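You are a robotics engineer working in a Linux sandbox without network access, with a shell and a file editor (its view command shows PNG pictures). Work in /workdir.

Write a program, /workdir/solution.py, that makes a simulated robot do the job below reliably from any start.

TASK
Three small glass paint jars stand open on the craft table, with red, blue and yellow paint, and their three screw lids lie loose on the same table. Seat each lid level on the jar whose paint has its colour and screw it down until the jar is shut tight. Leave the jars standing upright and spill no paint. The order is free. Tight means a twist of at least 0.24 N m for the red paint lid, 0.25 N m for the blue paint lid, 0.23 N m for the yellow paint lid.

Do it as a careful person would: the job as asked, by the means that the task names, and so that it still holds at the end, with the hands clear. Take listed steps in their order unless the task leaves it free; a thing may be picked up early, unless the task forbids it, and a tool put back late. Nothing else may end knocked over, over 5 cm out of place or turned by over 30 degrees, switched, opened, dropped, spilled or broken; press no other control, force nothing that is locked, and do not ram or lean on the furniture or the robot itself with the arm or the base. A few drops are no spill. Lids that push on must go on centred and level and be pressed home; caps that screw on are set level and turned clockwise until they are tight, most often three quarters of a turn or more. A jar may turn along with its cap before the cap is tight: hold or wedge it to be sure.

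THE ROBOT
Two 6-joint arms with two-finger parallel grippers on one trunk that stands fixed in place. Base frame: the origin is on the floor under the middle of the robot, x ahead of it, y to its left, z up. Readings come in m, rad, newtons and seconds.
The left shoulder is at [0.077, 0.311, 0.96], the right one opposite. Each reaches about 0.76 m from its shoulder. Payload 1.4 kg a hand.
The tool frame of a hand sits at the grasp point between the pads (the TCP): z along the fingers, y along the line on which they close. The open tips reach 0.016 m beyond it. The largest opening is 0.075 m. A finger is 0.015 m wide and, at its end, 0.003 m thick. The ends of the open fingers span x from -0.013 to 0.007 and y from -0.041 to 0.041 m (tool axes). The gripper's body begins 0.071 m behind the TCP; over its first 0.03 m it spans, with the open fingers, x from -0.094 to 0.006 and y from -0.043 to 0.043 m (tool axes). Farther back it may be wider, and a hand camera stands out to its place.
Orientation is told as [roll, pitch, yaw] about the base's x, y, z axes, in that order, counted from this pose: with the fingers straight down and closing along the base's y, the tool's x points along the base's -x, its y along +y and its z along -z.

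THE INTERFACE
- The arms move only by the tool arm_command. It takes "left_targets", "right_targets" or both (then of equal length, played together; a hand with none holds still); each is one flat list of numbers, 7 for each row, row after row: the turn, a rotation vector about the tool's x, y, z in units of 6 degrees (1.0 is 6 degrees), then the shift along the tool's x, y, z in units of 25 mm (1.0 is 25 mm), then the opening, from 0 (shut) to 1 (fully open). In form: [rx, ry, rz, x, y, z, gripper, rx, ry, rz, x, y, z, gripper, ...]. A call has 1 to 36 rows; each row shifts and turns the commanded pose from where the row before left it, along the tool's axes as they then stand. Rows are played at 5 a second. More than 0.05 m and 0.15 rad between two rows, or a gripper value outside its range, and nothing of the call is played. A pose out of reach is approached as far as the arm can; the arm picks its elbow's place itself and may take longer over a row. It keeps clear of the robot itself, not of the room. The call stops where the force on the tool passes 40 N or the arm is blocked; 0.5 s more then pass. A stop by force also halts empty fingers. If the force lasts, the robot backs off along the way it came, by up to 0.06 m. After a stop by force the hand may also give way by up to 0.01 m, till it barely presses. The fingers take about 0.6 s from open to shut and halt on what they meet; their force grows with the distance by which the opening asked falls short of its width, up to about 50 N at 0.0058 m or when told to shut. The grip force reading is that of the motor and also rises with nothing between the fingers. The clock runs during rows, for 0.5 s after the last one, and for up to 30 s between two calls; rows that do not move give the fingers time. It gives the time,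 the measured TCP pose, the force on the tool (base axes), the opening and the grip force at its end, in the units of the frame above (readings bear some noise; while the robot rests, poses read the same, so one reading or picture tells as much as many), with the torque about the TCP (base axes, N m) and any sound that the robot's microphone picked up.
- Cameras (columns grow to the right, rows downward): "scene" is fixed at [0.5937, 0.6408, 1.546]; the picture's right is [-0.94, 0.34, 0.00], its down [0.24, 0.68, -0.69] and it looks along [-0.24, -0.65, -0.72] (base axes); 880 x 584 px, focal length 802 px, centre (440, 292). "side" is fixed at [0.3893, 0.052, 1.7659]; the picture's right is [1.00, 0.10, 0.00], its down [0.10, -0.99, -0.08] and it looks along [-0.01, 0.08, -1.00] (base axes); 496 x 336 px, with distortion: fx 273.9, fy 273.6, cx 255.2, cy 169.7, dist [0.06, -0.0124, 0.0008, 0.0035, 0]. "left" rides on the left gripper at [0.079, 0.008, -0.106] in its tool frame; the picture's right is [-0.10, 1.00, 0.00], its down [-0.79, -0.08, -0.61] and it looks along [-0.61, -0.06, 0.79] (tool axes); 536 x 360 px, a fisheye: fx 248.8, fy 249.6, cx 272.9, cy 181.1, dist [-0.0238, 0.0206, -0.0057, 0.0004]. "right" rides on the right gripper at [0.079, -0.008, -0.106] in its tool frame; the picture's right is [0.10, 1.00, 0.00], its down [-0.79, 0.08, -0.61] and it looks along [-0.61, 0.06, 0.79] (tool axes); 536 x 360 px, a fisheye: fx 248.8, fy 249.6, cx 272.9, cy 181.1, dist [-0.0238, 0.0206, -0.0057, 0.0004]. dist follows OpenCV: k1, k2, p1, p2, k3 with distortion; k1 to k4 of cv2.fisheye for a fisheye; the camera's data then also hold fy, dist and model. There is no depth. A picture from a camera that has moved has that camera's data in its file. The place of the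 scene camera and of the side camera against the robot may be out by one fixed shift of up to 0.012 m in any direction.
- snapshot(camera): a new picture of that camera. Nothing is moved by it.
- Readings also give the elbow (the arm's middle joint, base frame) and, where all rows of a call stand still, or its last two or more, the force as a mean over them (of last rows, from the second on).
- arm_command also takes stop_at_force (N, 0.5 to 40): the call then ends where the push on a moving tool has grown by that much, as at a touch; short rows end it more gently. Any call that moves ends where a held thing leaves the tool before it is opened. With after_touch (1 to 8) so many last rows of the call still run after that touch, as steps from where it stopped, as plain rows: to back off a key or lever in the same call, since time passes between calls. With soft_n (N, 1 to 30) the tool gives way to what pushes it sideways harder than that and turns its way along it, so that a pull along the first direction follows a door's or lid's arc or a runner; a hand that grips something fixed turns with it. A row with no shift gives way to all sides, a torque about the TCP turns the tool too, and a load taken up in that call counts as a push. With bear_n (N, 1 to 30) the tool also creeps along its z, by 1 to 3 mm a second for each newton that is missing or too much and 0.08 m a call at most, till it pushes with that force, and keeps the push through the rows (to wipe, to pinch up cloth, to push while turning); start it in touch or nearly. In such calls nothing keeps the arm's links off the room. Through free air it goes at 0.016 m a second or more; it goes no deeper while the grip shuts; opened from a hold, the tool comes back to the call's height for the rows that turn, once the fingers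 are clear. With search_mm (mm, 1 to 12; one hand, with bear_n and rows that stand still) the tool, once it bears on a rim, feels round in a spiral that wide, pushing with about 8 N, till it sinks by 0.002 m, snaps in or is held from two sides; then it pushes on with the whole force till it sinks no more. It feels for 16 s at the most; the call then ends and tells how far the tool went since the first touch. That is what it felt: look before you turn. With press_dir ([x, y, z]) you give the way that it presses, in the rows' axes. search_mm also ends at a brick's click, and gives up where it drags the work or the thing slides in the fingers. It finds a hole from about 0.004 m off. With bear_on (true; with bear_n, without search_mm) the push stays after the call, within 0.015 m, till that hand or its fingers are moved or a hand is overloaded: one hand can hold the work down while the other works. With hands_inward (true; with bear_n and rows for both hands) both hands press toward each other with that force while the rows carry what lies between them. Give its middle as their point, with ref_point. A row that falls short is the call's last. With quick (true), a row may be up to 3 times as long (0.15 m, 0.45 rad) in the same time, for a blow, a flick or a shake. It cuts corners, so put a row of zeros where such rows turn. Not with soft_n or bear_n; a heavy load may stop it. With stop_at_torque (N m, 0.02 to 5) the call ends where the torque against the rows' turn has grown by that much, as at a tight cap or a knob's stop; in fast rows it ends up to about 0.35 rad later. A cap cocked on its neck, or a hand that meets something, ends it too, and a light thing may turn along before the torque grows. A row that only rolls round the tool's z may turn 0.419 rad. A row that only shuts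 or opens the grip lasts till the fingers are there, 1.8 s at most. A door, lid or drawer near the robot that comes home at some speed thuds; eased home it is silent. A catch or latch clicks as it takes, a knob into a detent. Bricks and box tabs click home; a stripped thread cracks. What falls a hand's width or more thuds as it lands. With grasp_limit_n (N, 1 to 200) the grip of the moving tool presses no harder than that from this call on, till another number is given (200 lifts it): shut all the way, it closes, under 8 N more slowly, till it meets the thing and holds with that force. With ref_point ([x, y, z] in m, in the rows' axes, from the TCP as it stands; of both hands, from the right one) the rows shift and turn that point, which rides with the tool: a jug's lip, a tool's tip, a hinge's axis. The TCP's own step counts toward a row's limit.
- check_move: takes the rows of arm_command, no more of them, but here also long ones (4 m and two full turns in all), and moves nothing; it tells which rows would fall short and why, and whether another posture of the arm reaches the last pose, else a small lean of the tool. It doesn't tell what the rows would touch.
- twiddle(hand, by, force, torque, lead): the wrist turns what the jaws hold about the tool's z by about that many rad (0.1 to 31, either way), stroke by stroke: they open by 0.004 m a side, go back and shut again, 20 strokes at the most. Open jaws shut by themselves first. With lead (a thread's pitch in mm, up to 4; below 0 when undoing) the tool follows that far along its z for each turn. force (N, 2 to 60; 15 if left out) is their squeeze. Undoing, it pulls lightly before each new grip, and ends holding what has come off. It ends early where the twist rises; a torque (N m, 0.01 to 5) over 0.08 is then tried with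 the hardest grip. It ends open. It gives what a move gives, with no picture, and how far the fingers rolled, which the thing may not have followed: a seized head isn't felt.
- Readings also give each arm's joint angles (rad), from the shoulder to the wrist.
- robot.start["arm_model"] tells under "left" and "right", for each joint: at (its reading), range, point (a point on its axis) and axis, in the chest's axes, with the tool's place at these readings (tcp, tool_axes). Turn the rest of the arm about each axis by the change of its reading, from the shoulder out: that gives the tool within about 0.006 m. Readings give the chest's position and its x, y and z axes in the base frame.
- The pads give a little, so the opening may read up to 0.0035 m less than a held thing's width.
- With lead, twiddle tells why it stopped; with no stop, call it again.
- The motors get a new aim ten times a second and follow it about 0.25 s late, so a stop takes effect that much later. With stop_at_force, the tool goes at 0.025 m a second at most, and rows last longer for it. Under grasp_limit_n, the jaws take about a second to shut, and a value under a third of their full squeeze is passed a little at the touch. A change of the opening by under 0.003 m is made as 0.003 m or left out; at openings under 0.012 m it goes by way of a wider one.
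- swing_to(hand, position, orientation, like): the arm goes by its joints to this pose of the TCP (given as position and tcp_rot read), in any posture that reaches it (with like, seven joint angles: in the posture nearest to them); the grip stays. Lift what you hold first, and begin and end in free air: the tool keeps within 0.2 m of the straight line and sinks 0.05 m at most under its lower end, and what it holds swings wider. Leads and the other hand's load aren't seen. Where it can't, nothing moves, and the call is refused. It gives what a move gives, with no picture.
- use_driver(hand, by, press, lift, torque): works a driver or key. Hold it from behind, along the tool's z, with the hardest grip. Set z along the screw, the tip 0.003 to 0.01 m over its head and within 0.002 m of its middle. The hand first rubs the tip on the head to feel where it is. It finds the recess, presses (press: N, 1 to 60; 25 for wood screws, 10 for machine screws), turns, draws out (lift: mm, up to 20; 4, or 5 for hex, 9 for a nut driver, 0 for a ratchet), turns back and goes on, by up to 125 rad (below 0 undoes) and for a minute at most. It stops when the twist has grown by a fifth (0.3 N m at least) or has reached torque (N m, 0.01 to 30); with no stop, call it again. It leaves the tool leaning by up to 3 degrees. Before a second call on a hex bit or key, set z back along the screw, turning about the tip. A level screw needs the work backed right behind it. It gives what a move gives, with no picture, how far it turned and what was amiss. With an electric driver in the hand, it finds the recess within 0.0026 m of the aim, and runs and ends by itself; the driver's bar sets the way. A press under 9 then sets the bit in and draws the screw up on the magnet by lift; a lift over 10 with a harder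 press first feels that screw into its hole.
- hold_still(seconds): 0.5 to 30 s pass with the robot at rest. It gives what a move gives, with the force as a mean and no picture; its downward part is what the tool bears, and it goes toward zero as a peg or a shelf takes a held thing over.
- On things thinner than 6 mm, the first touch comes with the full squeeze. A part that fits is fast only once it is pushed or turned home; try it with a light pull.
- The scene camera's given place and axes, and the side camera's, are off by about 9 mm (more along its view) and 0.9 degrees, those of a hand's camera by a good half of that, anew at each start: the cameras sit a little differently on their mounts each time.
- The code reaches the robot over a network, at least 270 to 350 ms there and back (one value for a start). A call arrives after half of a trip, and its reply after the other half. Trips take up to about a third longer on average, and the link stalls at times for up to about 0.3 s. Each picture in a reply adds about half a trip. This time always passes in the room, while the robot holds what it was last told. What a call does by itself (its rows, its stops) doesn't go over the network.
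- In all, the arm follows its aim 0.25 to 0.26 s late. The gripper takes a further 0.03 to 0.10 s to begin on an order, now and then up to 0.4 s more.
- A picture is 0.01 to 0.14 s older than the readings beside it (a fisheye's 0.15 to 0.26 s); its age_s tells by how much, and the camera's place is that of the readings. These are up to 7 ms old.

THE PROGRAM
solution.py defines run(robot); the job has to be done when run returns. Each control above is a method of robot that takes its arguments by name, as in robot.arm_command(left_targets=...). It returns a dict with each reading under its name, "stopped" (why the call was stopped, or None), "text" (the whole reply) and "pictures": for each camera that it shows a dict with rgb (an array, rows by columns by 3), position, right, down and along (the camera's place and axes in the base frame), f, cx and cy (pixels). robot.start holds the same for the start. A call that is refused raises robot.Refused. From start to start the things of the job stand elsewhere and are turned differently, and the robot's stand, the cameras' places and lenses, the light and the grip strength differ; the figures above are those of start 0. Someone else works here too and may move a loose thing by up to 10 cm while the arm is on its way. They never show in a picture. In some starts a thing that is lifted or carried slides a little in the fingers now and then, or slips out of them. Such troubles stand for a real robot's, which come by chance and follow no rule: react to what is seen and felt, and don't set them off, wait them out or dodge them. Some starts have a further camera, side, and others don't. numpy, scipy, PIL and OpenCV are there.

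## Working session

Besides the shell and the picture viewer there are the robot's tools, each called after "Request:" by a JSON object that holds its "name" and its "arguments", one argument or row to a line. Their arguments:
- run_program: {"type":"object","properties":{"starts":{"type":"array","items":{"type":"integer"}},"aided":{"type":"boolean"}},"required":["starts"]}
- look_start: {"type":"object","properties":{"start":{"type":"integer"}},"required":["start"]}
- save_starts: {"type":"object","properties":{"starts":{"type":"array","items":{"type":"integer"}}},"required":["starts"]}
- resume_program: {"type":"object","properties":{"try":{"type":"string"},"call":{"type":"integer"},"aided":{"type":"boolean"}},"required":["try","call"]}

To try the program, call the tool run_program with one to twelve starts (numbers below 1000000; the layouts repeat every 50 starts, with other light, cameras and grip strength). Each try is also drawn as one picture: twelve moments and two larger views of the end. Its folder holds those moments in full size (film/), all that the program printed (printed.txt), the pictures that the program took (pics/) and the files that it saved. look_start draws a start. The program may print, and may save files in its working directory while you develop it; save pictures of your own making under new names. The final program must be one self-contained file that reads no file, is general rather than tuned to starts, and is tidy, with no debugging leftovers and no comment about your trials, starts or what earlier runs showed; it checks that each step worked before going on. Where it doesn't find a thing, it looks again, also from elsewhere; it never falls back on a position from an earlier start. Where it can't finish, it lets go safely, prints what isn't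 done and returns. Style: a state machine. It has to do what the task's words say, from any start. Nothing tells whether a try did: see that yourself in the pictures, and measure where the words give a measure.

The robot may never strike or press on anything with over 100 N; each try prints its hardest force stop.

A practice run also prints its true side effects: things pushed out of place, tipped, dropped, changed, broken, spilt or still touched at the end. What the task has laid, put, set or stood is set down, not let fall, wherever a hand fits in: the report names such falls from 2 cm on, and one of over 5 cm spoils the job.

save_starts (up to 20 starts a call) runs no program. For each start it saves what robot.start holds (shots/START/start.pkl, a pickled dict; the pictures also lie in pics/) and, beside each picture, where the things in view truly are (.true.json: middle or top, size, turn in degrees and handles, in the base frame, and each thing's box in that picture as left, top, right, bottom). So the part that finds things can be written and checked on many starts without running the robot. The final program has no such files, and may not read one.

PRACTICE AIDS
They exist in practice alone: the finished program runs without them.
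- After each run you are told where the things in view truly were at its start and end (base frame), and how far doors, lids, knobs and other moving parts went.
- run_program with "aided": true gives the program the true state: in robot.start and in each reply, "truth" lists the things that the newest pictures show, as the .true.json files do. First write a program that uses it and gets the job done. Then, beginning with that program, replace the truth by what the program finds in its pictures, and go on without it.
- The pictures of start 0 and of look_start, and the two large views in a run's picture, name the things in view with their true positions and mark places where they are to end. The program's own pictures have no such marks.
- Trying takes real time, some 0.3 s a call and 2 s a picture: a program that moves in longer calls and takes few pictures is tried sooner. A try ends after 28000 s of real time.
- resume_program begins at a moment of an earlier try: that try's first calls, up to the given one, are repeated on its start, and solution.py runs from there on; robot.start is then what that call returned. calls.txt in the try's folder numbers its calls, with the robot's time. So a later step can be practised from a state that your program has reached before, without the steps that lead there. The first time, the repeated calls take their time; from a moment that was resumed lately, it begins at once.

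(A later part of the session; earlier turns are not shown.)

```bash
cd /workdir; cat src/c_vision.py
```

```text
# ------------------------------------------------------------------------------------ the pictures

class View:
    """One picture of a hand's fisheye camera."""

    def __init__(self, picture, arm):
        self.arm, self.opening, self.rgb = arm, arm.width, picture['rgb']
        self.focal, self.centre = np.array([picture['f'], picture['fy']]), np.array([picture['cx'], picture['cy']])
        self.lens = np.r_[picture['dist'][3::-1], 1.0]
        given = Pose(np.array(picture['position']), square_up(np.array([picture[k] for k in ('right', 'down', 'along')]).T))
        if arm.given_mount is None:
            arm.given_mount = arm.mount = arm.read_pose.seeing(given)
        self.motors = arm.nearest(given.carrying(arm.given_mount.inverse()), arm.motors)[0]
        self.slopes = arm.error_slopes(self.motors)
        self.sightings = []

        rows, columns = self.rgb.shape[:2]
        flat = (np.dstack(np.meshgrid(np.arange(columns), np.arange(rows))) - self.centre) / self.focal
        radius, angles = np.linalg.norm(flat, axis=2) + 1e-9, np.linspace(0, 1.7, 500)
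        angle = np.interp(radius, angles * np.polyval(self.lens, angles ** 2), angles)
        self.rays = np.dstack([flat * (np.sin(angle) / radius)[..., None], np.cos(angle)]).astype(np.float32)

        image = self.rgb.astype(np.float32)
        high, low = image.max(2), image.min(2)
        pale = image[(low > 0.6 * np.percentile(low, 90)) & (high < 250) & (high - low < 0.25 * high)]
        if len(pale) > 100:
            cast = np.median(pale / pale.mean(1, keepdims=True), 0)
            image = np.minimum(image / cast, 255 / cast.max())
        image /= np.percentile(image.mean(2), 80)
        self.hue, self.saturation, self.value = cv2.split(cv2.cvtColor(image, cv2.COLOR_RGB2HSV))

    def forget_image(self):
        self.rgb = self.rays = self.hue = self.saturation = self.value = None

    def chain(self):
        return self.arm.chain(self.motors + self.slopes @ self.arm.error)

    @property
    def tool(self):
        return self.chain()[0]

    @property
    def camera(self):
        return self.tool.carrying(self.arm.mount)

    def pixels(self, points):
        """Where points, given in the camera's axes, lie in the picture."""
        radius = np.hypot(points[..., 0], points[..., 1]) + 1e-12
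        angle = np.arctan2(radius, points[..., 2])
        return self.centre + self.focal * points[..., :2] * (angle * np.polyval(self.lens, angle ** 2) / radius)[..., None]

    def paint(self, colour):
        """How saturated each pixel is in this colour, and which pixels have some other colour."""
        middle, width = HUES[colour]
        off = np.abs((self.hue - middle + 180) % 360 - 180)
        ours = off < width + 60 * np.maximum(0.6 - self.saturation, 0)
        return np.where(ours, self.saturation, 0), (off > width + 8) & (self.saturation > 0.35)

    def covered(self):
        """The pixels that show a gripper or nothing at all."""
        dark = (self.value < 0.4) & (self.saturation < 0.35) | (self.value < 0.15)
        dark = cv2.erode(dark.astype(np.uint8), np.ones((3, 3)))
        for outer, inner, _ in finger_edges(self.opening):
            corners = self.pixels(self.arm.mount.local(np.vstack([outer[::-1], inner])))
            corners = np.vstack([corners, corners[[-1, 0]] + [0, 200]])
            cv2.fillPoly(dark, [corners.round().astype(np.int32)], 1)
        return cv2.dilate(dark, np.ones((5, 5))) > 0

    def outline(self, camera, foot, radius, height):
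        """The pixels of an upright cylinder."""
        angles = np.linspace(0, 2 * np.pi, 24)
        ring = foot + radius * np.c_[np.cos(angles), np.sin(angles), 0 * angles]
        points = camera.local(np.vstack([ring, ring + height * UP]))
        mask = np.zeros(self.hue.shape, np.uint8)
        if points[:, 2].min() > 0:
            cv2.fillConvexPoly(mask, cv2.convexHull(self.pixels(points).round().astype(np.int32)), 1)
        return mask > 0


def finger_edges(opening):
    """For each finger, the outer edge, inner edge and tip that its camera sees, in tool axes."""
    z, x = np.linspace(0.013, -0.044, 20), np.linspace(0.003, -0.047, 16)
    thickness = np.interp(z, [-0.044, -0.032, -0.018, -0.006, 0.004, 0.016], [0.02, 0.0151, 0.009, 0.0058, 0.0044, 0.0017])
    knots = [-0.047, -0.034, -0.021, -0.011, 0.003]
    recess = np.interp(x, knots, [0.003, 0.0021, 0.0012, 0.0007, 0])
    depth = np.interp(x, knots, [-0.024, -0.01, 0.004, 0.014, 0.016])
    return [(np.c_[0.007 + 0 * z, side * (opening / 2 + thickness), z], np.c_[x, side * (opening / 2 + recess), depth],
             np.tile([0.0052, side * (opening / 2 + 0.0009), 0.016], (4, 1))) for side in (-1, 1)]


def find_mount(views):
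    """The camera's true pose in the tool, from where the fingers lie in pairs of pictures."""
    given, outlines = views[0].arm.given_mount, []
    for pair in zip(views[::2], views[1::2]):
        grey = np.maximum(*(view.rgb.max(2) for view in pair)).astype(np.float32)
        level = 0.6 * np.percentile(grey[100:300, 100:-100], 75) + 0.4 * np.percentile(grey[200:-20, 150:-150], 15)
        dark = (cv2.resize(grey, None, fx=2, fy=2) < level).astype(np.uint8)
        away = cv2.distanceTransform(1 - dark, cv2.DIST_L2, 5) - cv2.distanceTransform(dark, cv2.DIST_L2, 5) + dark - 0.5
        outlines.append((away / 2, np.vstack([edge for finger in finger_edges(pair[0].opening) for edge in finger])))

    def mount(z):
        return Pose(given.p + 0.005 * z[:3], turn(0.006 * z[3:6]) @ given.R)

    def misses(z):
        spots = [(away, views[0].pixels(mount(z).local(edges))) for away, edges in outlines]
        return np.concatenate([map_coordinates(away, 2 * px[:, ::-1].T + 0.5, order=1, mode='nearest') - 0.3 * (1 + z[6])
                               for away, px in spots] + [0.7 * z] * 2)

    fits = []
    for along in (-2, 0, 2):
        z = np.r_[along * given.R[:, 2], np.zeros(4)]
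        for loss, scale in (('soft_l1', 5), ('cauchy', 2), ('cauchy', 1)):
            fit = least_squares(misses, z, loss=loss, f_scale=scale, max_nfev=25)
            z = fit.x
        fits.append(fit)
    return mount(min(fits, key=lambda fit: fit.cost).x)


def draw(kind, eye, rays, blur):
    """How much paint colour each ray should see on a thing, and how far that can be relied on.

    Eye and rays are in the thing's own axes, which start in the middle of its foot. A 'jar' is open,
    a 'capped' one has its lid on. What shows through a jar's wall depends on its label and on the light.
    """
    x, y, z = rays.T
    level = np.hypot(x, y) + 1e-6
    across = (eye[1] * x - eye[0] * y) / level
    upward = eye[2] * level - z * (eye[0] * x + eye[1] * y) / level
    soft = blur * length(eye - MIDDLE[kind] * UP)

    def outside(radius, low, high):
        rise, squashed = upward - np.clip(upward, low * level, high * level), radius * np.maximum(np.abs(z), 0.03)
        size = np.hypot(across / radius, rise / squashed) + 1e-9
        distance = (size - 1) * size / (np.hypot(across / radius ** 2, rise / squashed ** 2) + 1e-9)
        return np.maximum(distance, np.abs(across) - radius) / soft

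    if kind == 'lid':
        return expit(-outside(0.0215, 0, LID_HEIGHT)), np.ones(len(rays))
    ring = outside(0.0203, 0.054, 0.054)
    solid = 1 - expit(outside(0.0232, 0.037, 0.040)) * (1 - expit(0.0014 / soft - ring) + expit(-0.0014 / soft - ring))
    wall = expit(-outside(0.027, 0, 0.046))
    if kind == 'capped':
        lid = expit(-outside(0.0215, LID_SEATED - LID_HEIGHT / 2 - 0.001, LID_SEATED + LID_HEIGHT / 2 - 0.001))
        solid += (1 - solid) * lid
    bulge = 0.027 * np.sqrt(np.maximum(1 - (across / 0.027) ** 2, 0))
    wall *= expit((0.046 * level + z * bulge - upward) / soft)
    return solid + (1 - solid) * 0.5 * expit(-outside(0.023, 0.008, 0.038)), 1 - 0.9 * wall


MIDDLE = {'lid': LID_HEIGHT / 2, 'jar': 0.046, 'capped': 0.062}     # height of the point that a fit pins down
Sighting = namedtuple('Sighting', 'point spread misfit shown size')


def match(view, colour, kind, guess, hidden, blurs=(0.011, 0.005, 0.0025)):
    """Fits a thing's drawing to the picture, starting from the guessed pose of its foot.

    Gives its middle and that point's covariance in the camera's axes, the share of the drawing that
    does not agree, the share that is in view, and its size against the size expected at the guess.
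    """
    saturation, foreign = view.paint(colour)
    usable = ~hidden & ~foreign
    guess = view.camera.seeing(guess)
    middle = start = guess.point(MIDDLE[kind] * UP)
    span, sight = (0.032 if kind == 'lid' else 0.048), unit(start)

    def drawing(at, rays, blur):
        return draw(kind, MIDDLE[kind] * UP - at @ guess.R, rays, blur)

    for blur in blurs:
        near = view.rays @ unit(middle).astype(np.float32) > np.cos(min(span / length(middle) + 2 * blur, 1))
        stride = 1 + int(near.sum() * blur / 15)
        rays, seen = view.rays[near & usable][::stride] @ guess.R, saturation[near & usable][::stride]
        if (seen > 0.3).sum() < 15:
            return None
        full = np.percentile(seen[seen > 0.3], 70)
        none = np.clip(np.percentile(seen, 25) + 0.05, 0.12 * full, 0.4 * full)
        seen = np.clip((seen - none) / (0.8 * full - none), 0, 1)
        hold = np.outer(sight, sight) / ((0.004 if blur > 0.01 else 0.04) * length(start)) ** 2
        for _ in range(8):
            drawn, trust = drawing(middle, rays, blur)
            slope = np.array([drawing(middle + 1e-4 * axis, rays, blur)[0] - drawn for axis in np.eye(3)]).T / 1e-4
            weight = 2 * stride * trust ** 2 / np.maximum(1, np.abs(drawn - seen) / 0.3)
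            firmness = slope.T @ (slope * weight[:, None]) + hold + np.eye(3) / 0.02 ** 2
            step = np.linalg.solve(firmness, slope.T @ (weight * (seen - drawn)) + hold @ (start - middle))
            middle = middle + step * min(1, 0.008 / (length(step) + 1e-9))
            if length(step) < 0.1 * blur * length(middle):
                break
    drawn, trust = drawing(middle, rays, blur)
    close = np.minimum(5 * drawing(middle, rays, 0.012)[0], 1)
    misfit = (trust * close * np.abs(drawn - seen)).sum() / (drawn.sum() + 1)
    grid = np.linspace(-1.2 * span, 1.2 * span, 25)
    sideways = unit(np.cross(middle, [0, 1, 0]))
    probes = middle + (grid[:, None, None] * sideways + grid[:, None] * np.cross(unit(middle), sideways)).reshape(-1, 3)
    share = np.prod(drawing(middle, probes / np.linalg.norm(probes, axis=1)[:, None] @ guess.R, blur), axis=0)
    open_ = map_coordinates(usable.astype(np.float32), view.pixels(probes)[:, ::-1].T, order=0)
    return Sighting(middle, np.linalg.inv(firmness), misfit, share @ open_ / share.sum(), length(start) / length(middle))
```

```bash
cd /workdir; cat src/d_map.py
```

```text
# ----------------------------------------------------------------------------------------- the map

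class Thing:
    """A jar or a lid. Its site is the x and y of its axis and the height of its middle over the table."""

    def __init__(self, colour, kind):
        self.colour, self.kind = colour, kind
        self.site = None                # None while its place is unknown
        self.seen = None                # its foot, as the newest picture showed it
        self.sighting = None            # None if the newest picture did not show it
        self.missing = True             # whether it has yet to be found, or found again
        self.on_table = True

    def __str__(self):
        return f'the {self.colour} {"lid" if self.kind == "lid" else "jar"}'

    @property
    def radius(self):
        return LID_RADIUS if self.kind == 'lid' else JAR_RADIUS

    @property
    def height(self):
        return {'lid': LID_HEIGHT, 'jar': JAR_HEIGHT, 'capped': LID_SEATED + LID_HEIGHT / 2}[self.kind]

    def expect_at(self, place):
        """Starts a new site, so that older pictures no longer speak for its place."""
        self.site = Site(np.r_[place[:2], MIDDLE[self.kind]])


class Site:
    def __init__(self, place):
        self.place, self.first = place, place.copy()


class Map:
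    """The table and the things on it, adjusted together with the arms' errors to all pictures so far."""

    TABLE_HEIGHT, TABLE_SPREAD = 0.76, 0.005        # where the search for the table's top begins
    WORK_DEPTH = 0.37                               # things are looked for so far from the near edge
    PLAY = np.radians([0.12, 0.06, 0.06, 0.12, 0.2, 0.2])       # of each joint, from picture to picture

    def __init__(self, arms):
        self.arms, self.views = arms, []
        self.top, self.edge = self.TABLE_HEIGHT, None
        self.jars = {colour: Thing(colour, 'jar') for colour in HUES}
        self.lids = {colour: Thing(colour, 'lid') for colour in HUES}

    @property
    def things(self):
        return [thing for thing in (*self.jars.values(), *self.lids.values()) if thing.on_table]

    def foot(self, thing):
        return np.r_[thing.site.place[:2], self.top]

    def find_edge(self, views):
        """The x of the table's near edge: the last strong step from dim to white that runs along y."""
        xs, ys, found = np.arange(0.2, 0.5, 0.001), np.arange(-0.2, 0.21, 0.01), []
        for view in views:
            camera = view.camera
            points = np.dstack([*np.meshgrid(xs, ys + camera.p[1]), np.full((len(ys), len(xs)), self.top)])
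            spots = view.pixels(camera.local(points))[..., ::-1].transpose(2, 0, 1)
            white = map_coordinates(np.where(view.covered(), np.nan, view.value * (1 - view.saturation)), spots,
                                    order=1, cval=np.nan)
            rise = white[:, 6:] - white[:, :-6]
            known = np.isfinite(rise).sum(0) > len(ys) / 3
            steps = np.zeros(rise.shape[1])
            steps[known] = np.nanmedian(rise[:, known], 0)
            peaks = [i for i in range(3, len(steps) - 3)
                     if steps[i] == steps[i - 3:i + 4].max() and steps[i] > max(0.08, 0.45 * steps.max())]
            if peaks:
                found.append(xs[peaks[-1] + 3])
        if not found:
            raise Trouble("the table's edge is not in view")
        self.edge = float(np.median(found))

    def hidden_from(self, view, thing):
        """The pixels that tell nothing about this thing: grippers, things in front, things of its colour."""
        camera, hidden = view.camera, view.covered()
        for other in self.things:
            if other is not thing and other.site:
                in_front = thing.site and length(self.foot(other) - camera.p) < length(self.foot(thing) - camera.p)
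                if other.colour == thing.colour or in_front:
                    hidden |= view.outline(camera, self.foot(other), other.radius + 0.002, other.height)
        held = view.arm.held
        if held and held is not thing:
            hidden |= view.outline(camera, view.tool.point([0, 0, 0.011]) - 0.012 * UP, 0.027, 0.024)
        return hidden

    def on_plane(self, camera, point, height):
        """Where the ray through a point in the camera's axes comes to this height over the table."""
        ray = camera.R @ unit(point)
        return camera.p + ray * (self.top + height - camera.p[2]) / min(ray[2], -0.02)

    def plausible(self, view, thing, sighting, shown):
        if not sighting or sighting.shown < shown or sighting.misfit > (0.16 if thing.kind == 'lid' else 0.22):
            return False
        camera = view.camera
        if (camera.R @ unit(sighting.point))[2] > -0.25:
            return abs(sighting.size - 1) < 0.12
        place = self.on_plane(camera, sighting.point, MIDDLE[thing.kind])
        return abs(length(place - camera.p) / length(sighting.point) - 1) < 0.12

    def search(self, view, thing, hidden):
        """The best sighting of the thing anywhere on the near part of the table, or None."""
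        camera = view.camera
        blobs = cv2.morphologyEx((view.paint(thing.colour)[0] > 0.33) & ~hidden * np.uint8(1), cv2.MORPH_CLOSE, np.ones((3, 3)))
        depth = cv2.GaussianBlur(cv2.distanceTransform(blobs, cv2.DIST_L2, 5), (0, 0), 1.5)
        best = None
        for _ in range(12):
            row, column = np.unravel_index(depth.argmax(), depth.shape)
            if depth[row, column] < 3:
                break
            cv2.circle(depth, (int(column), int(row)), int(1.6 * depth[row, column]) + 3, 0, -1)
            place = self.on_plane(camera, view.rays[row, column], MIDDLE[thing.kind])
            if not (self.edge - 0.02 < place[0] < self.edge + self.WORK_DEPTH and abs(place[1]) < 0.45):
                continue
            sighting = match(view, thing.colour, thing.kind, Pose(np.r_[place[:2], self.top], np.eye(3)), hidden)
            if self.plausible(view, thing, sighting, 0.65):
                doubt = sighting.misfit + abs(sighting.size - 1) + 0.1 * (1 - sighting.shown)
                if not best or doubt < best[0]:
                    best = doubt, sighting

    def in_view(self, view, thing, hidden):
        """The pixels of the thing's upper part if it stood on its site; None unless they are in plain view."""
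        camera = view.camera
        foot = self.foot(thing) + (MIDDLE[thing.kind] - 0.007) * UP
        inside = view.outline(camera, foot, 0.017, 0.007)
        cut = inside[[0, -1]].any() or inside[:, [0, -1]].any()
        return inside if inside.any() and not cut and hidden[inside].mean() < 0.25 and length(foot - camera.p) < 0.5 else None

    def is_gone(self, view, thing, hidden):
        """Whether the picture shows that the thing's colour does not fill its site."""
        inside = self.in_view(view, thing, hidden)
        return inside is not None and (view.paint(thing.colour)[0][inside & ~hidden] > 0.3).mean() < 0.4

    def take_in(self, view):
        """Finds each thing in the picture, at its site or elsewhere, and adjusts the map."""
        for thing in self.things:
            hidden, sighting = self.hidden_from(view, thing), None
            if thing.site:
                sighting = match(view, thing.colour, thing.kind, Pose(self.foot(thing), np.eye(3)), hidden)
                if not self.plausible(view, thing, sighting, 0.5):
                    sighting = None
            if not sighting and (not thing.site or self.is_gone(view, thing, hidden)):
                thing.missing = True
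                sighting = self.search(view, thing, hidden)
                place = sighting and self.on_plane(view.camera, sighting.point, MIDDLE[thing.kind])
                if sighting and not (thing.site and length(place[:2] - thing.site.place[:2]) < 0.035):
                    thing.expect_at(place)
            thing.sighting = sighting
            if sighting:
                thing.missing = False
                view.sightings.append((thing.site, sighting))
        self.views.append(view)
        self.adjust()
        camera = view.camera
        for thing in self.things:
            if thing.sighting:
                ray, middle = camera.R @ unit(thing.sighting.point), thing.site.place + self.top * UP
                spot = camera.p + ray * (ray @ (middle - camera.p))
                if length(spot - middle) > 0.003 + 0.008 * length(spot - camera.p) and ray[2] < -0.25:
                    spot, old = self.on_plane(camera, thing.sighting.point, MIDDLE[thing.kind]), thing.site
                    thing.expect_at(spot)
                    view.sightings = [(thing.site if site is old else site, s) for site, s in view.sightings]
                thing.seen = spot - thing.site.place[2] * UP

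    def adjust(self):
        """Bundle adjustment of both arms' errors, the table's height and all sites to the bearings seen."""
        views = [view for view in self.views if view.sightings]
        sites = list(dict.fromkeys(site for view in views for site, _ in view.sightings))
        usual = np.concatenate([Arm.USUAL_ERROR] * 2 + [[self.TABLE_HEIGHT]] + [site.first for site in sites])
        spread = np.concatenate([Arm.ERROR_SPREAD] * 2 + [[self.TABLE_SPREAD]] + [[0.05, 0.05, 0.0007]] * len(sites))
        for tolerance in (20, 6, 3, 2):
            state = np.concatenate([arm.error for arm in self.arms] + [[self.top]] + [site.place for site in sites])
            firmness, pull = np.diag(spread ** -2.0), (usual - state) / spread ** 2
            for view in views:
                tool, pivots, axes = view.chain()
                camera, first = tool.carrying(view.arm.mount), 9 * self.arms.index(view.arm)
                count = 2 * len(view.sightings)
                slope, by_joint = np.zeros((count, len(state))), np.zeros((count, 6))
                miss, noise = np.zeros(count), np.zeros((count, count))
                for i, (site, sighting) in enumerate(view.sightings):
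                    rows, column = slice(2 * i, 2 * i + 2), 19 + 3 * sites.index(site)
                    middle, ray = site.place + self.top * UP, unit(sighting.point)
                    sideways = unit(np.cross(ray, [0, 1, 0]))
                    across = np.array([sideways, np.cross(ray, sideways)])
                    plane, distance = across @ camera.R.T, length(middle - camera.p)
                    miss[rows] = plane @ (camera.p - middle)
                    by_joint[rows] = -plane @ np.cross(axes, middle - pivots).T
                    slope[rows, column:column + 3], slope[rows, 18] = plane, plane[:, 2]
                    noise[rows, rows] = across @ sighting.spread @ across.T + np.eye(2) * (0.0003 ** 2 + (0.0015 * distance) ** 2)
                    noise[rows, rows] *= 1 + (length(miss[rows]) / (0.0005 + 0.002 * distance) / tolerance) ** 4
                slope[:, first:first + 9] = by_joint @ view.slopes
                weighted = np.linalg.solve(noise + by_joint * self.PLAY ** 2 @ by_joint.T, slope).T
                firmness += weighted @ slope
                pull += weighted @ miss
            state += np.linalg.solve(firmness, pull)
            self.arms[0].error, self.arms[1].error, self.top = state[:9], state[9:18], state[18]
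            for site, place in zip(sites, state[19:].reshape(-1, 3)):
                site.place = place
```

```bash
cd /workdir; cat src/e_plan.py
```

```text
# ------------------------------------------------------------------------------------- the planner

STROKE = 26                     # the turning hand swings this far to either side
STROKE_OPENING = 0.055
HOOK_TILT = 18                  # by this much the lid leans while it is hooked over the neck

Trip = namedtuple('Trip', 'grasp lift path')            # the path lists places of the thing's foot
Station = namedtuple('Station', 'turner holder heading tilt room')


class Grasp(namedtuple('Grasp', 'arm swing tilt point height opening')):
    """A hand on a thing, with its point at this height, swung away from the arm's own bearing."""

    def heading(self, foot):
        return self.arm.bearing(foot) + self.swing

    def pose(self, foot):
        return Pose.placing(np.array(self.point), foot + self.height * UP, tool_axes(self.heading(foot), self.tilt))


def holding_pose(foot, heading, tilt):
    """The hand that holds a jar low down from the side; its camera hangs beside the table."""
    return Pose.placing(np.array([-0.002, 0, 0.0115]), foot + 0.0145 * UP, tool_axes(heading, tilt))


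def turning_pose(foot, heading):
    """The hand around a seated lid, leaning away from the hand that holds the jar."""
    return Pose.placing(np.array([0.002, 0, 0.009]), foot + 0.0695 * UP, tool_axes(heading, -10))


def box_gap(balls, low, high):
    outside = np.maximum(np.maximum(low - balls[:, :3], balls[:, :3] - high), 0)
    return (np.linalg.norm(outside, axis=1) - balls[:, 3]).min(initial=1)


def level(points):
    """The x and y of points, as complex numbers."""
    return points[..., 0] + 1j * points[..., 1]


class Planner:
    """Chooses grasps, ways and places on the map. A goal is an x, a y and the cost of ending there."""

    BEAM = np.array([[-0.2, -0.44, 0.776], [0.157, 0.44, 0.843]])       # the robot's own cross beam
    GUARD = 0.012               # the arm refuses to come nearer to the beam, going by its readings
    HEADROOM = 0.095            # over the table, a hand this high clears every jar
    CELL = 0.01

    def __init__(self, world):
        self.map = world

    def partner(self, arm):
        return next(other for other in self.map.arms if other is not arm)

    def gaps(self, balls, skip, shifts=np.zeros(1), turns=np.ones(1)):
        """The balls' least distance from the things on the table, for each turn and shift along it."""
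        balls = balls[balls[:, 2] - balls[:, 3] < self.map.top + self.HEADROOM]
        places, least = np.outer(turns, level(balls)) + shifts[:, None], np.full(len(shifts), 0.03)
        for thing in self.map.things:
            if thing.site and thing is not skip:
                beside = np.abs(places - level(thing.site.place)) - thing.radius
                above = balls[:, 2] - self.map.top - thing.height
                gap = np.hypot(np.maximum(beside, 0), np.maximum(above, 0)) - balls[:, 3]
                least = np.minimum(least, gap.min(1, initial=1))
        return least

    def room(self, arm, pose, opening, skip):
        """The arm's least distance from the things, the table's edge and the beam; negative if it has none."""
        balls = arm.hand(pose, opening)
        low = balls[(balls[:, 2] - balls[:, 3] < self.map.top + 0.005) & (balls[:, 3] > 0.005)]
        table = box_gap(low, np.array([self.map.edge, -2, 0]), np.array([2, 2, self.map.top + 0.005])) - 0.002
        joints = arm.reach(pose) if table > 0 else None
        if joints is None:
            return -1
        balls, as_read = arm.body(joints, opening), arm.body(joints - arm.bend(joints), opening)
        return min(self.gaps(balls, skip)[0], table, box_gap(balls, *self.BEAM), box_gap(as_read, *self.BEAM) - self.GUARD)

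    def overhead(self, arm, pose):
        """The pose, raised as far as the hand needs to clear every jar."""
        balls = arm.hand(pose, FULL_OPENING)
        return pose.raised(max(0, self.map.top + self.HEADROOM - (balls[:, 2] - balls[:, 3]).min()))

    def route(self, arm, goal):
        """True joint angles that lead straight up, across and straight down to the goal."""
        def along(poses):
            for pose in poses:
                route.append(arm.nearest(pose, route[-1])[0])

        route, over = [arm.joints], self.overhead(arm, goal)
        along(arm.pose.toward(self.overhead(arm, arm.pose), 0.02, 0.1))
        first, last = route[-1], arm.nearest(over, arm.rest)[0]
        count = int(max(np.abs(last - first).max() / 0.09, length(over.p - arm.chain(first)[0].p) / 0.035)) + 1
        for joints in np.linspace(first, last, count + 1)[1:]:
            route.append(arm.nearest(self.overhead(arm, arm.chain(joints)[0]), joints)[0])
        along(over.toward(goal, 0.02, 0.1))
        return route[1:]

    def grasps(self, thing, arms, steepest, goals):
        """The ways to take the thing that also reach a good goal, those with most room and least tilt first."""
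        foot, options = self.map.foot(thing), []
        good = [np.r_[goal[:2], foot[2]] for goal in goals if goal[2] < goals[:, 2].min() + 0.3]
        for arm, tilt, swing in product(arms, range(5, steepest + 1, 8), range(-90, 91, 15)):
            if thing.kind == 'lid':
                grasp = Grasp(arm, swing, tilt, (-0.002, 0, 0.016), 0.0025 + 0.009 * np.sin(np.radians(tilt)), 0.06)
            else:
                grasp = Grasp(arm, swing, tilt, (-0.002, 0, 0), 0.04, 0.07)
            gap = self.gaps(arm.hand(grasp.pose(foot), grasp.opening), thing)[0]
            if gap > 0.003:
                cost = 0.6 / (1 + (gap / 0.008) ** 2) + tilt / 100 + abs(swing) / 400 + length(foot - arm.pivots[0]) / 3
                options.append((cost, grasp))
        for _, grasp in sorted(options, key=lambda option: option[0]):
            arm, end = grasp.arm, min(good, key=lambda place: length(place - grasp.arm.pivots[0]))
            poses = [grasp.pose(end), self.overhead(arm, grasp.pose(end)), self.overhead(arm, grasp.pose(foot))]
            if all(arm.reach(pose) is not None for pose in poses) and self.room(arm, grasp.pose(foot), grasp.opening, thing) > 0.003:
                yield grasp

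    def tolls(self, thing, grasp, lift):
        """What it costs to carry the thing over each free cell of a grid that starts at its foot."""
        arm, foot, edge = grasp.arm, self.map.foot(thing), self.map.edge
        cells = [(0, 0)] + [(i, j) for i in range(-45, 46) for j in range(-80, 81)
                            if edge < foot[0] + i * self.CELL < edge + Map.WORK_DEPTH and abs(foot[1] + j * self.CELL) < 0.42]
        places = level(foot + self.CELL * np.c_[cells, np.zeros(len(cells))])
        outward = places - level(arm.pivots[0])
        turns = np.exp(1j * (np.angle(outward) - np.angle(outward[0])))
        rim = (thing.radius - 0.001) * np.exp(1j * np.arange(12) * np.pi / 6)
        rim = np.c_[foot[0] + rim.real, foot[1] + rim.imag, np.full((12, 2), [foot[2] + lift + 0.002, 0.002])]
        balls = np.vstack([arm.hand(grasp.pose(foot + lift * UP), 2 * thing.radius), rim, rim.mean(0)])
        gaps = self.gaps(balls, thing, places - turns * places[0], turns)

        away, spare = unit((foot - arm.pivots[0]) * [1, 1, 0]), 0.0
        while arm.reach(grasp.pose(foot + (spare + 0.01) * away)) is not None:
            spare += 0.01
        free = (gaps > min(0.005, gaps[0] - 0.0005)) & (np.abs(outward) < np.abs(outward[0]) + spare + 0.004)
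        depth = places.real - edge
        tolls = 1 + (0.012 / np.maximum(gaps, 0.001)) ** 3 + 300 * np.abs(depth - np.clip(depth, 0.045, 0.25))
        return {cell: toll for cell, toll, is_free in zip(cells, tolls, free) if is_free}

    def way(self, thing, grasp, lift, goals):
        """The roomiest short path to one of the goals, or None."""
        foot, tolls = self.map.foot(thing), self.tolls(thing, grasp, lift)
        costs, parents, queue = {}, {}, [(0.0, (0, 0), None)]
        while queue:
            cost, cell, parent = heapq.heappop(queue)
            if cell not in costs:
                costs[cell], parents[cell] = cost, parent
                for i, j in product((-1, 0, 1), repeat=2):
                    near = cell[0] + i, cell[1] + j
                    if near in tolls and near not in costs:
                        heapq.heappush(queue, (cost + self.CELL * (i * i + j * j) ** 0.5 * tolls[near], near, cell))

        ends = [(tuple(np.round((goal[:2] - foot[:2]) / self.CELL).astype(int)), goal) for goal in goals]
        ends = sorted((end for end in ends if end[0] in costs), key=lambda end: costs[end[0]] + end[1][2])
        for cell, goal in ends[:6]:
            last, steps = np.r_[goal[:2], foot[2]], []
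            while cell:
                steps, cell = [foot + self.CELL * np.r_[cell, 0]] + steps, parents[cell]
            path = uniform_filter1d(np.array([foot] + steps[:-1] + [last] * 2), 3, axis=0, mode='nearest')[1:]
            checks = [(place + lift * UP, 2 * thing.radius) for place in path[4::5]] + [(last, grasp.opening)]
            if all(self.room(grasp.arm, grasp.pose(place), opening, thing) > 0.003 for place, opening in checks):
                return path
        return None

    def trip(self, thing, goals, arms, steepest=45):
        """How to carry the thing to one of the goals, as low over the table as there is a way; or None."""
        if not goals:
            return None
        grasps = list(islice(self.grasps(thing, arms, steepest, np.array(goals)), 21))
        for lift, grasp in product((0.007, 0.022, 0.085), grasps[:3] + grasps[3::3]):
            path = self.way(thing, grasp, lift, goals)
            if path is not None:
                return Trip(grasp, lift, path)
        return None

    def station(self, turner, jar, foot, margin):
        """How one hand can hold the jar on this foot while the other turns its lid, or None."""
        holder, options = self.partner(turner), []
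        if not 0.032 < foot[0] - self.map.edge < 0.12:
            return None
        for tilt in (82, 78, 74, 71):
            for heading in turner.side * np.arange(30, 67, 4):
                room = self.room(holder, holding_pose(foot, heading, tilt), FULL_OPENING, jar)
                if room > margin:
                    options.append(Station(turner, holder, heading, tilt, room))
            if any(option.room > 0.01 for option in options):
                break
        for option in sorted(options, key=self.doubt):
            if all(self.room(turner, turning_pose(foot, option.heading + swing), STROKE_OPENING, jar) > margin
                   for swing in (-STROKE, STROKE)):
                return option
        return None

    @staticmethod
    def doubt(station):
        """The flatter the holding hand lies, the more room it leaves for the turning one."""
        return (82 - station.tilt) / 40 + 0.002 / station.room + abs(station.heading) / 1000

    def free_places(self, thing, xs, ys, distance):
        """Those of the places that keep this distance from all other things."""
        others = [other.site.place[:2] for other in self.map.things if other.site and other is not thing]
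        return [place for place in np.array(list(product(xs, ys))) if all(length(place - other) > distance for other in others)]

    def work_places(self, turner, jar):
        """Goals for the jar along the table's edge, on the side of the arm that is to turn its lid."""
        places = self.free_places(jar, [self.map.edge + 0.05], turner.side * np.arange(0.06, 0.35, 0.03), 0.08)
        stations = [self.station(turner, jar, np.r_[place, self.map.top], 0.006) for place in places]
        return [np.r_[place, 2 * self.doubt(station)] for place, station in zip(places, stations) if station]

    def places_round(self, thing, centre, nearest, farthest, apart=0.056):
        """Goals for the thing on a ring about the centre."""
        offsets = np.arange(-farthest, farthest + 0.005, 0.01)
        places = self.free_places(thing, centre[0] + offsets, centre[1] + offsets, apart)
        return [np.r_[place, 20 * length(place - centre[:2])] for place in places
                if nearest <= length(place - centre[:2]) <= farthest and place[0] > self.map.edge + 0.035]

    def free_foot(self, thing, grasp, near):
        """The nearest place at which the held thing can be set down."""
        for goal in sorted(self.places_round(thing, near, 0, 0.15), key=lambda goal: goal[2]):
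            foot = np.r_[goal[:2], self.map.top]
            if self.room(grasp.arm, grasp.pose(foot), grasp.opening, thing) > 0.004:
                return foot
        return np.r_[near[:2], self.map.top]

    def hook_heading(self, grasp, jar):
        """The heading along which the held lid is hooked over the jar's neck, or None."""
        arm, foot = grasp.arm, self.map.foot(jar)
        for swing in (0, 15, -15, 30, -30, 45, -45, 60, -60):
            heading = np.clip(arm.bearing(foot) + swing, -70, 70)
            poses = [Pose(foot + height * UP, tool_axes(heading, grasp.tilt + lean))
                     for height, lean in ((0.078, 0), (0.088, HOOK_TILT), (0.125, HOOK_TILT))]
            if all(self.room(arm, pose, grasp.opening, jar) > 0.008 for pose in poses):
                return heading
        return None
```

```bash
cd /workdir; cat src/f_job.py; cat src/z_dev.py src/y_survey.py
```

```text
# ----------------------------------------------------------------------------------------- the job

class Job:
    """The state machine. Each state does one step, checks it and returns the next state."""

    # Poses of the left hand as x, y, z, heading and tilt; the right hand's are their mirror images.
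    PARK = (0.25, 0.42, 1.02, 0, 0)
    SURVEY = [(0.30, 0.10, 1.00, 0, 0), (0.37, 0.15, 0.95, -35, 15), (0.38, 0.12, 0.95, 25, -10), (0.42, 0.10, 0.95, 0, 30)]
    SEARCH = [(0.40, 0.28, 0.98, 0, 10), (0.45, 0.12, 0.98, -20, 10), (0.34, 0.04, 0.98, -30, 0), (0.50, 0.25, 0.95, 30, 10)]

    PATIENCE = 7                    # troubles with one colour before it is given up
    TIGHT = 0.42                    # N m; well over what any of the lids asks for
    SQUEEZE = 21                    # N; the pads then slip on a shut lid before anything is strained
    LID_EDGE = np.array([-0.0205, 0, 0])        # the near inner edge of a lid, from the middle of its foot

    def __init__(self, robot):
        self.robot = robot
        self.arms = [Arm(robot, 'right'), Arm(robot, 'left')]
        self.map = Map(self.arms)
        self.plan = Planner(self.map)
        self.homes, self.turners, self.tight, self.troubles = {}, {}, set(), Counter()
        self.colour = self.trip = self.in_hand = self.station = None
        self.edge_views = []

    @property
    def jar(self):
        return self.map.jars[self.colour]

    @property
    def lid(self):
        return self.map.lids[self.colour]

    def run(self):
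        state = self.survey
        while state:
            try:
                state = state()
            except (Trouble, self.robot.Refused) as trouble:
                print(f'{state.__name__}: {trouble}')
                self.troubles[self.colour] += 1
                state = self.recover if sum(self.troubles.values()) < 4 * self.PATIENCE else self.report

    # ---- small steps

    def go(self, arm, goal):
        arm.play(self.plan.route(arm, goal))

    def visit(self, arm, x, y, z, heading, tilt):
        goal = Pose(np.array([x, arm.side * y, z]), tool_axes(arm.side * heading, tilt))
        if length(arm.pose.p - goal.p) > 0.04:
            self.go(arm, goal)

    def make_way_for(self, arm):
        self.visit(self.plan.partner(arm), *self.PARK)

    def picture(self, arm):
        return View(self.robot.snapshot(camera=arm.name)['pictures'][arm.name], arm)

    def look(self, arm):
        view = self.picture(arm)
        self.map.take_in(view)
        return view

    def look_at(self, thing, arm):
        """Where the thing's foot is seen; anything that has been moved spoils the plan."""
        before = {other: self.map.foot(other) for other in self.map.things if other.site and not other.missing}
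        self.look(arm)
        for other, foot in before.items():
            if other.missing or length(self.map.foot(other) - foot) > 0.012:
                raise Trouble(f'{other} is no longer where it was')
        if not thing.sighting:
            thing.missing = True
            raise Trouble(f'{thing} cannot be made out')
        return thing.seen

    @staticmethod
    def holds(arm, thing):
        return abs(arm.width - (2 * thing.radius - 0.0013)) < 0.003

    def check_hold(self, arm):
        if not self.holds(arm, arm.held):
            raise Trouble(f'{arm.held} is not in the fingers')

    def pick_up(self, thing):
        """Takes the thing as the trip says, looking twice on the way down."""
        grasp, foot = self.trip.grasp, self.map.foot(thing)
        arm = grasp.arm
        self.make_way_for(arm)
        arm.opening = grasp.opening
        self.go(arm, self.plan.overhead(arm, grasp.pose(foot)))
        foot = self.look_at(thing, arm)
        if thing.kind == 'lid':
            arm.move(grasp.pose(foot).raised(0.03))
            foot = self.look_at(thing, arm)
        arm.move(grasp.pose(foot), step=0.008)
        if length(arm.pose.p - grasp.pose(foot).p) > 0.008:
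            raise Trouble(f'the fingers did not get down round {thing}')
        arm.settle(grasp.pose(foot), 0.0015)
        arm.grip(0)
        self.in_hand = arm.pose.seeing(Pose(foot, heading_axes(grasp.heading(foot))))
        self.in_hand.p[1] = 0
        arm.held, thing.on_table = thing, False
        self.check_hold(arm)

    def carry(self):
        """Carries the held thing along the trip's path, feeling after each stretch that it is still there."""
        grasp, lift, path = self.trip
        arm = grasp.arm
        arm.move(arm.pose.raised(lift), step=0.005)
        for first in range(0, len(path), 7):
            self.check_hold(arm)
            arm.follow([self.hand_at(place + lift * UP, grasp.heading(place)) for place in path[first:first + 7]])
        self.check_hold(arm)

    def hand_at(self, foot, heading):
        """The tool's pose that has the held thing upright on this foot."""
        return Pose(foot, heading_axes(heading)).carrying(self.in_hand.inverse())

    def put_down(self, foot):
        grasp = self.trip.grasp
        grasp.arm.move(self.hand_at(foot - 0.002 * UP, grasp.heading(foot)), step=0.004, touching=True)
        self.let_go(grasp.arm, grasp.opening)

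    def let_go(self, arm, opening):
        """Opens the fingers, if anything is between them, and draws the hand straight up."""
        if arm.held:
            arm.held.expect_at(arm.pose.point(self.in_hand.p))
            arm.held.on_table, arm.held = True, None
        if 0.01 < arm.width < opening - 0.003:
            arm.grip(opening)
        arm.move(self.plan.overhead(arm, arm.pose))

    # ---- the states

    def survey(self):
        """Finds each camera's mount from its fingers, then the table's edge and the things."""
        views = []
        for arm in self.arms:
            self.make_way_for(arm)
            for opening, pose in zip((FULL_OPENING, FULL_OPENING, 0.03, 0.03), self.SURVEY):
                arm.opening = opening
                self.visit(arm, *pose)
                views.append(self.picture(arm))
            arm.mount = find_mount(views[-4:])
        self.edge_views = views[::2]
        self.map.find_edge(self.edge_views)
        for view in views:
            self.map.take_in(view)
        return self.choose

    def search(self):
        """Looks for what is missing: from over its last place, then from all over the table."""
        wanted = [thing for thing in (self.jar, self.lid) if thing.on_table and thing.missing]
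        near = wanted[0].site.place if wanted[0].site else np.zeros(3)
        for arm in sorted(self.arms, key=lambda arm: length(arm.pivots[0] - near)):
            self.make_way_for(arm)
            arm.opening = FULL_OPENING
            poses = sorted(self.SEARCH + self.SURVEY[:2], key=lambda pose: np.hypot(pose[0] - near[0], arm.side * pose[1] - near[1]))
            for pose in poses:
                self.visit(arm, *pose)
                self.look(arm)
                if not any(thing.missing for thing in wanted):
                    return self.choose
        self.troubles[self.colour] += 2
        raise Trouble(' and '.join(str(thing) for thing in wanted if thing.missing) + ' cannot be found')

    def choose(self):
        """Picks the colour to work on and the step that it needs next."""
        if not self.edge_views:
            return self.survey
        self.map.find_edge(self.edge_views)
        for colour, jar in self.map.jars.items():
            if not jar.missing:
                self.homes.setdefault(colour, self.map.foot(jar))
        open_colours = [colour for colour in HUES if not self.is_done(colour) and self.troubles[colour] < self.PATIENCE]
        if not open_colours:
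            return self.finish
        if self.colour not in open_colours:
            self.colour = min(open_colours, key=lambda colour: self.troubles[colour])
        jar, lid = self.jar, self.lid
        if jar.missing or lid.on_table and lid.missing:
            return self.search
        if self.colour in self.tight:
            return self.return_jar
        turner = self.turners.get(self.colour)
        self.station = turner and self.plan.station(turner, jar, self.map.foot(jar), 0.003)
        if not self.station:
            return self.bring_jar
        return self.fetch_lid if lid.on_table else self.hold_jar

    def is_done(self, colour):
        jar = self.map.jars[colour]
        return colour in self.tight and not jar.missing and length(self.map.foot(jar) - self.homes[colour]) < 0.04

    def bring_jar(self):
        """Stands the jar by the table's edge, where one hand can hold it from the side."""
        jar, foot = self.jar, self.map.foot(self.jar)
        wanted = self.map.foot(self.lid) if self.lid.on_table else foot
        for turner in sorted(self.arms, key=lambda arm: length(arm.pivots[0] - wanted)):
            self.turners[self.colour] = turner
            goals, here = self.plan.work_places(turner, jar), self.plan.station(turner, jar, foot, 0.008)
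            if here and all(2 * self.plan.doubt(here) < goal[2] + 0.15 for goal in goals):
                return self.choose
            self.trip = self.plan.trip(jar, goals, self.arms)
            if self.trip:
                return self.move_jar
        raise Trouble(f'there is no way to bring {jar} to the edge')

    def return_jar(self):
        self.trip = self.plan.trip(self.jar, self.plan.places_round(self.jar, self.homes[self.colour], 0, 0.03), self.arms)
        if not self.trip:
            raise Trouble(f'there is no way to take {self.jar} back')
        return self.move_jar

    def move_jar(self):
        self.pick_up(self.jar)
        self.carry()
        self.put_down(self.trip.path[-1])
        self.look_at(self.jar, self.trip.grasp.arm)
        return self.choose

    def fetch_lid(self):
        """Carries the lid to the jar's side. One that is hard to reach is set down there and taken anew."""
        lid, turner = self.lid, self.station.turner
        goals = self.plan.places_round(lid, self.map.foot(self.jar), 0.06, 0.12)
        self.trip = self.plan.trip(lid, goals, [turner], steepest=21)
        if self.trip and self.plan.hook_heading(self.trip.grasp, self.jar) is not None:
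            self.pick_up(lid)
            self.note_lid(turner)
            self.carry()
            return self.seat_lid
        handy = np.array([self.map.edge + 0.12, turner.side * 0.1, self.map.top])
        self.trip = self.plan.trip(lid, self.plan.places_round(lid, handy, 0, 0.1, apart=0.09), self.arms)
        if not self.trip or length(self.trip.path[-1] - self.map.foot(lid)) < 0.02:
            raise Trouble(f'there is no way to take {lid}')
        self.pick_up(lid)
        self.carry()
        self.put_down(self.trip.path[-1])
        self.look_at(lid, self.trip.grasp.arm)
        return self.choose

    def held_lid(self, view):
        """The held lid's middle in the tool's axes, as the picture shows it."""
        sighting = match(view, self.colour, 'lid', view.tool.carrying(self.in_hand), self.map.hidden_from(view, self.lid))
        if not sighting:
            raise Trouble(f'{self.lid} does not show between the fingers')
        print('   held', (view.arm.mount.point(sighting.point) * 1e3).round(1), (self.in_hand.point(MIDDLE['lid'] * UP) * 1e3).round(1), round(sighting.misfit, 3))
        return view.arm.mount.point(sighting.point)

    def note_lid(self, arm):
        self.held_lid(self.picture(arm))

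    def seat_lid(self):
        """Hooks the leaning lid's near edge behind the neck, levels the lid and presses it down."""
        arm, jar, lid = self.trip.grasp.arm, self.jar, self.lid
        heading = self.plan.hook_heading(self.trip.grasp, jar)
        ahead = heading_axes(heading)[:, 0]
        pivot = self.in_hand.point(self.LID_EDGE)

        def hand(foot, forward, rise, lean):
            edge = foot + (forward - NECK_RADIUS) * ahead + (JAR_HEIGHT + rise) * UP
            return Pose.placing(self.LID_EDGE, edge, heading_axes(heading, lean)).carrying(self.in_hand.inverse())

        arm.move(self.plan.overhead(arm, arm.pose))
        self.check_hold(arm)
        arm.move(hand(self.map.foot(jar), -0.007, 0.03, HOOK_TILT))
        self.check_hold(arm)
        foot = self.look_at(jar, arm)
        self.held_lid(self.map.views[-1])
        arm.move(hand(foot, -0.007, -0.0045, HOOK_TILT), step=0.007)
        arm.move(hand(foot, 0.005, -0.0045, HOOK_TILT), step=0.003, touching=True)
        arm.move(hand(foot, 0.0045, -0.0045, 0), angle=0.04, pivot=pivot, touching=True)
        arm.move(hand(foot, 0.004, -0.014, 0), step=0.004, touching=True)
        self.check_hold(arm)
        middle = arm.pose.point(self.in_hand.point(MIDDLE['lid'] * UP))
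        print('   seated at', round(middle[2] - foot[2], 4))
        if middle[2] - foot[2] > LID_SEATED + 0.004:
            raise Trouble(f'{lid} does not sink onto the neck')
        arm.held, jar.kind = None, 'capped'
        jar.expect_at(middle)
        self.let_go(arm, self.trip.grasp.opening)
        arm.move(arm.pose.raised(0.02))
        self.look_at(jar, arm)
        return self.choose

    def hold_jar(self):
        """Lowers the other hand round the jar, with its camera beside the table, and grips."""
        _, holder, heading, tilt, _ = self.station
        self.make_way_for(holder)
        holder.opening = FULL_OPENING
        self.go(holder, holding_pose(self.map.foot(self.jar), heading, tilt).raised(0.078))
        goal = holding_pose(self.look_at(self.jar, holder), heading, tilt)
        for height in (0.045, 0.0):
            holder.move(goal.raised(height), step=0.008)
            if length(holder.pose.p - goal.raised(height).p) > 0.008:
                raise Trouble(f'the hand did not get down round {self.jar}')
        holder.settle(goal)
        holder.grip(0)
        if not self.holds(holder, self.jar):
            raise Trouble(f'{self.jar} is not in the fingers')
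        return self.screw_lid

    def screw_lid(self):
        """Turns the lid clockwise, stroke by stroke, until two strokes in a row meet a firm twist."""
        turner, heading = self.station.turner, self.station.heading
        turner.opening = STROKE_OPENING
        self.go(turner, turning_pose(self.map.foot(self.jar), heading).raised(0.04))
        foot = self.look_at(self.jar, turner)
        turner.move(turning_pose(foot, heading), step=0.008)
        twists, firm = [], 0
        for count in range(12):
            firm = firm + 1 if self.stroke(foot - min(0.0005 * count, 0.0025) * UP, 10 if firm else STROKE, twists) else 0
            if firm == 2:
                self.tight.add(self.colour)
                return self.release_jar
        raise Trouble(f'{self.lid} does not get tight')

    def stroke(self, foot, swing, twists):
        """Grips the lid and turns it, in short steps once it resists. Tells whether it has got firm."""
        turner, holder, heading, _, _ = self.station
        start = turning_pose(foot, heading + swing)
        turner.move(start, angle=0.12, pivot=start.local(foot))
        turner.settle(start, 0.0015)
        turner.grip(0, self.SQUEEZE)
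        if not self.holds(turner, self.lid):
            raise Trouble(f'{self.lid} is not in the fingers')
        firm = False
        while swing > -STROKE and not firm:
            resists = twists and twists[-1] > min(twists) + 0.1
            swing = max(swing - (6 if resists else STROKE), -STROKE)
            turner.move(turning_pose(foot - 0.0007 * UP, heading + swing), pivot=start.local(foot), touching=True)
            twists.append(turner.twist)
            firm = twists[-1] > max(min(twists), 0.05) + self.TIGHT
            print(f'   twist {swing}: {turner.twist} {turner.reply[holder.name + "_torque"][2]}', end='')
        print()
        turner.grip(STROKE_OPENING)
        return firm

    def release_jar(self):
        turner, holder = self.station[:2]
        self.let_go(turner, STROKE_OPENING)
        self.make_way_for(holder)
        holder.grip(FULL_OPENING)
        holder.move(holder.pose.raised(0.078), step=0.01)
        self.look_at(self.jar, holder)
        return self.choose

    def recover(self):
        """Sets down what is held, and takes both hands up and away."""
        for arm in sorted(self.arms, key=lambda arm: -arm.pose.p[2]):
            if arm.held and self.holds(arm, arm.held):
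                here = arm.pose.point(self.in_hand.p)
                foot = self.plan.free_foot(arm.held, self.trip.grasp, here)
                if length((foot - here)[:2]) > 0.01:
                    self.go(arm, self.hand_at(foot + 0.007 * UP, self.trip.grasp.heading(foot)))
                self.put_down(foot)
            elif arm.held:
                arm.held.missing = True
            self.let_go(arm, min(arm.width + 0.018, FULL_OPENING) if arm.opening == 0 else 0)
            if self.plan.partner(arm).pose.p[2] < self.map.top + 0.05:
                self.visit(arm, *self.PARK)
        return self.choose

    def finish(self):
        for arm in self.arms:
            self.visit(arm, *self.PARK)
        return self.report

    def report(self):
        for colour, jar in self.map.jars.items():
            if colour not in self.tight:
                print(f'Not done: {jar} is not shut tight.')
            elif not self.is_done(colour):
                print(f'Not done: {jar} is shut tight, but was not seen back in its place.')
            else:
                print(f'Done: {jar} is shut tight.')


def run(robot):
    Job(robot).run()


# ======================================================================== development wrapper only
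import pickle, time, traceback
np.set_printoptions(precision=1, suppress=True, linewidth=200)


class Spy:
    def __init__(self, robot):
        self.robot, self.start, self.Refused, self.log = robot, robot.start, robot.Refused, [('start', {}, robot.start)]
        self.last, self.truth = robot.start, {}
        self.keep(robot.start)

    def keep(self, r):
        self.fresh = {t['name']: t for t in r.get('truth', [])}
        self.truth.update(self.fresh)

    def __getattr__(self, name):
        def call(**kw):
            r = getattr(self.robot, name)(**kw)
            self.log.append((name, kw, r))
            if name == 'snapshot':
                self.keep(r)
            elif 'time_s' in r:
                self.last = r
                extra = [l for l in r['text'].split('\n') if not l.startswith(('time_s', 'left_', 'right_', 'chest', 'right joints', 'left joints')) and l.strip()]
                if extra and DEV_EXTRA:
                    print(f'   #{len(self.log) - 1}', ' | '.join(extra)[:260])
            return r
        return call


DEV_EXTRA = True
import builtins
_log = open('dev.txt', 'w')


def print(*a, **k):
    k.pop('file', None)
    builtins.print(*a, **k, file=_log, flush=True)


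def true_name(t):
    return f"{t.colour} paint {'lid' if t.kind == 'lid' else 'jar'}"


def run(robot):
    spy = Spy(robot)
    job = Job(spy)

    def traced(name):
        f = getattr(job, name)
        def g():
            print(f'[{spy.last["time_s"]:.0f}s #{len(spy.log) - 1}] {name} {job.colour}')
            return f()
        g.__name__ = name
        setattr(job, name, g)
    for n in 'survey search bring_jar return_jar move_jar fetch_lid seat_lid hold_jar screw_lid release_jar recover finish'.split():
        traced(n)
    take = job.map.take_in

    def take_in(view):
        take(view)
        o = f'   look#{len(spy.log) - 1} {view.arm.name[0]} top {job.map.top * 1e3:.1f} edge {job.map.edge * 1e3:.0f}'
        for t in job.map.things:
            if t.colour == job.colour or t.missing:
                g, tr = t.sighting, spy.truth.get(true_name(t))
                o += f' | {t.colour[0]}{t.kind[0]}{"?" if t.missing else ""} '
                if g:
                    o += f'{(t.seen - (np.r_[tr["centre"][:2], 0.76] if tr else 0)) * 1e3} m{g.misfit:.2f} v{g.shown:.1f} s{g.size:.2f}'
        if job.colour:
            for k in ('jar', 'lid'):
                tr = spy.fresh.get(f'{job.colour} paint {k}')
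                if tr:
                    o += f' | T{k} {np.array(tr["centre"]) * 1e3} y{tr["yaw"]} t{tr["tilt"]}'
        print(o)
    job.map.take_in = take_in
    try:
        job.run()
    except Exception:
        print(traceback.format_exc())
        builtins.print(traceback.format_exc()[-400:])
    for a in job.arms:
        print(a.name, np.degrees(a.error), (a.mount.p - a.given_mount.p) * 1e3)
    print('troubles', dict(job.troubles), 'cpu', round(time.process_time()))
    builtins.print('tight', sorted(job.tight), 'troubles', dict(job.troubles))
    _log.close()
    pickle.dump(spy.log, open('log.pkl', 'wb'))


def _survey(self):
    shift = 0
    for arm in self.arms:
        self.make_way_for(arm)
        for opening, (x, *pose) in zip((FULL_OPENING, FULL_OPENING, 0.03, 0.03), self.SURVEY):
            arm.opening = opening
            self.visit(arm, x + shift, *pose)
            view = self.picture(arm)
            if self.map.edge is None:
                self.map.find_edge([view])
                shift = float(np.clip(self.map.edge - 0.28, -0.02, 0.1))
Job.survey = _survey
```

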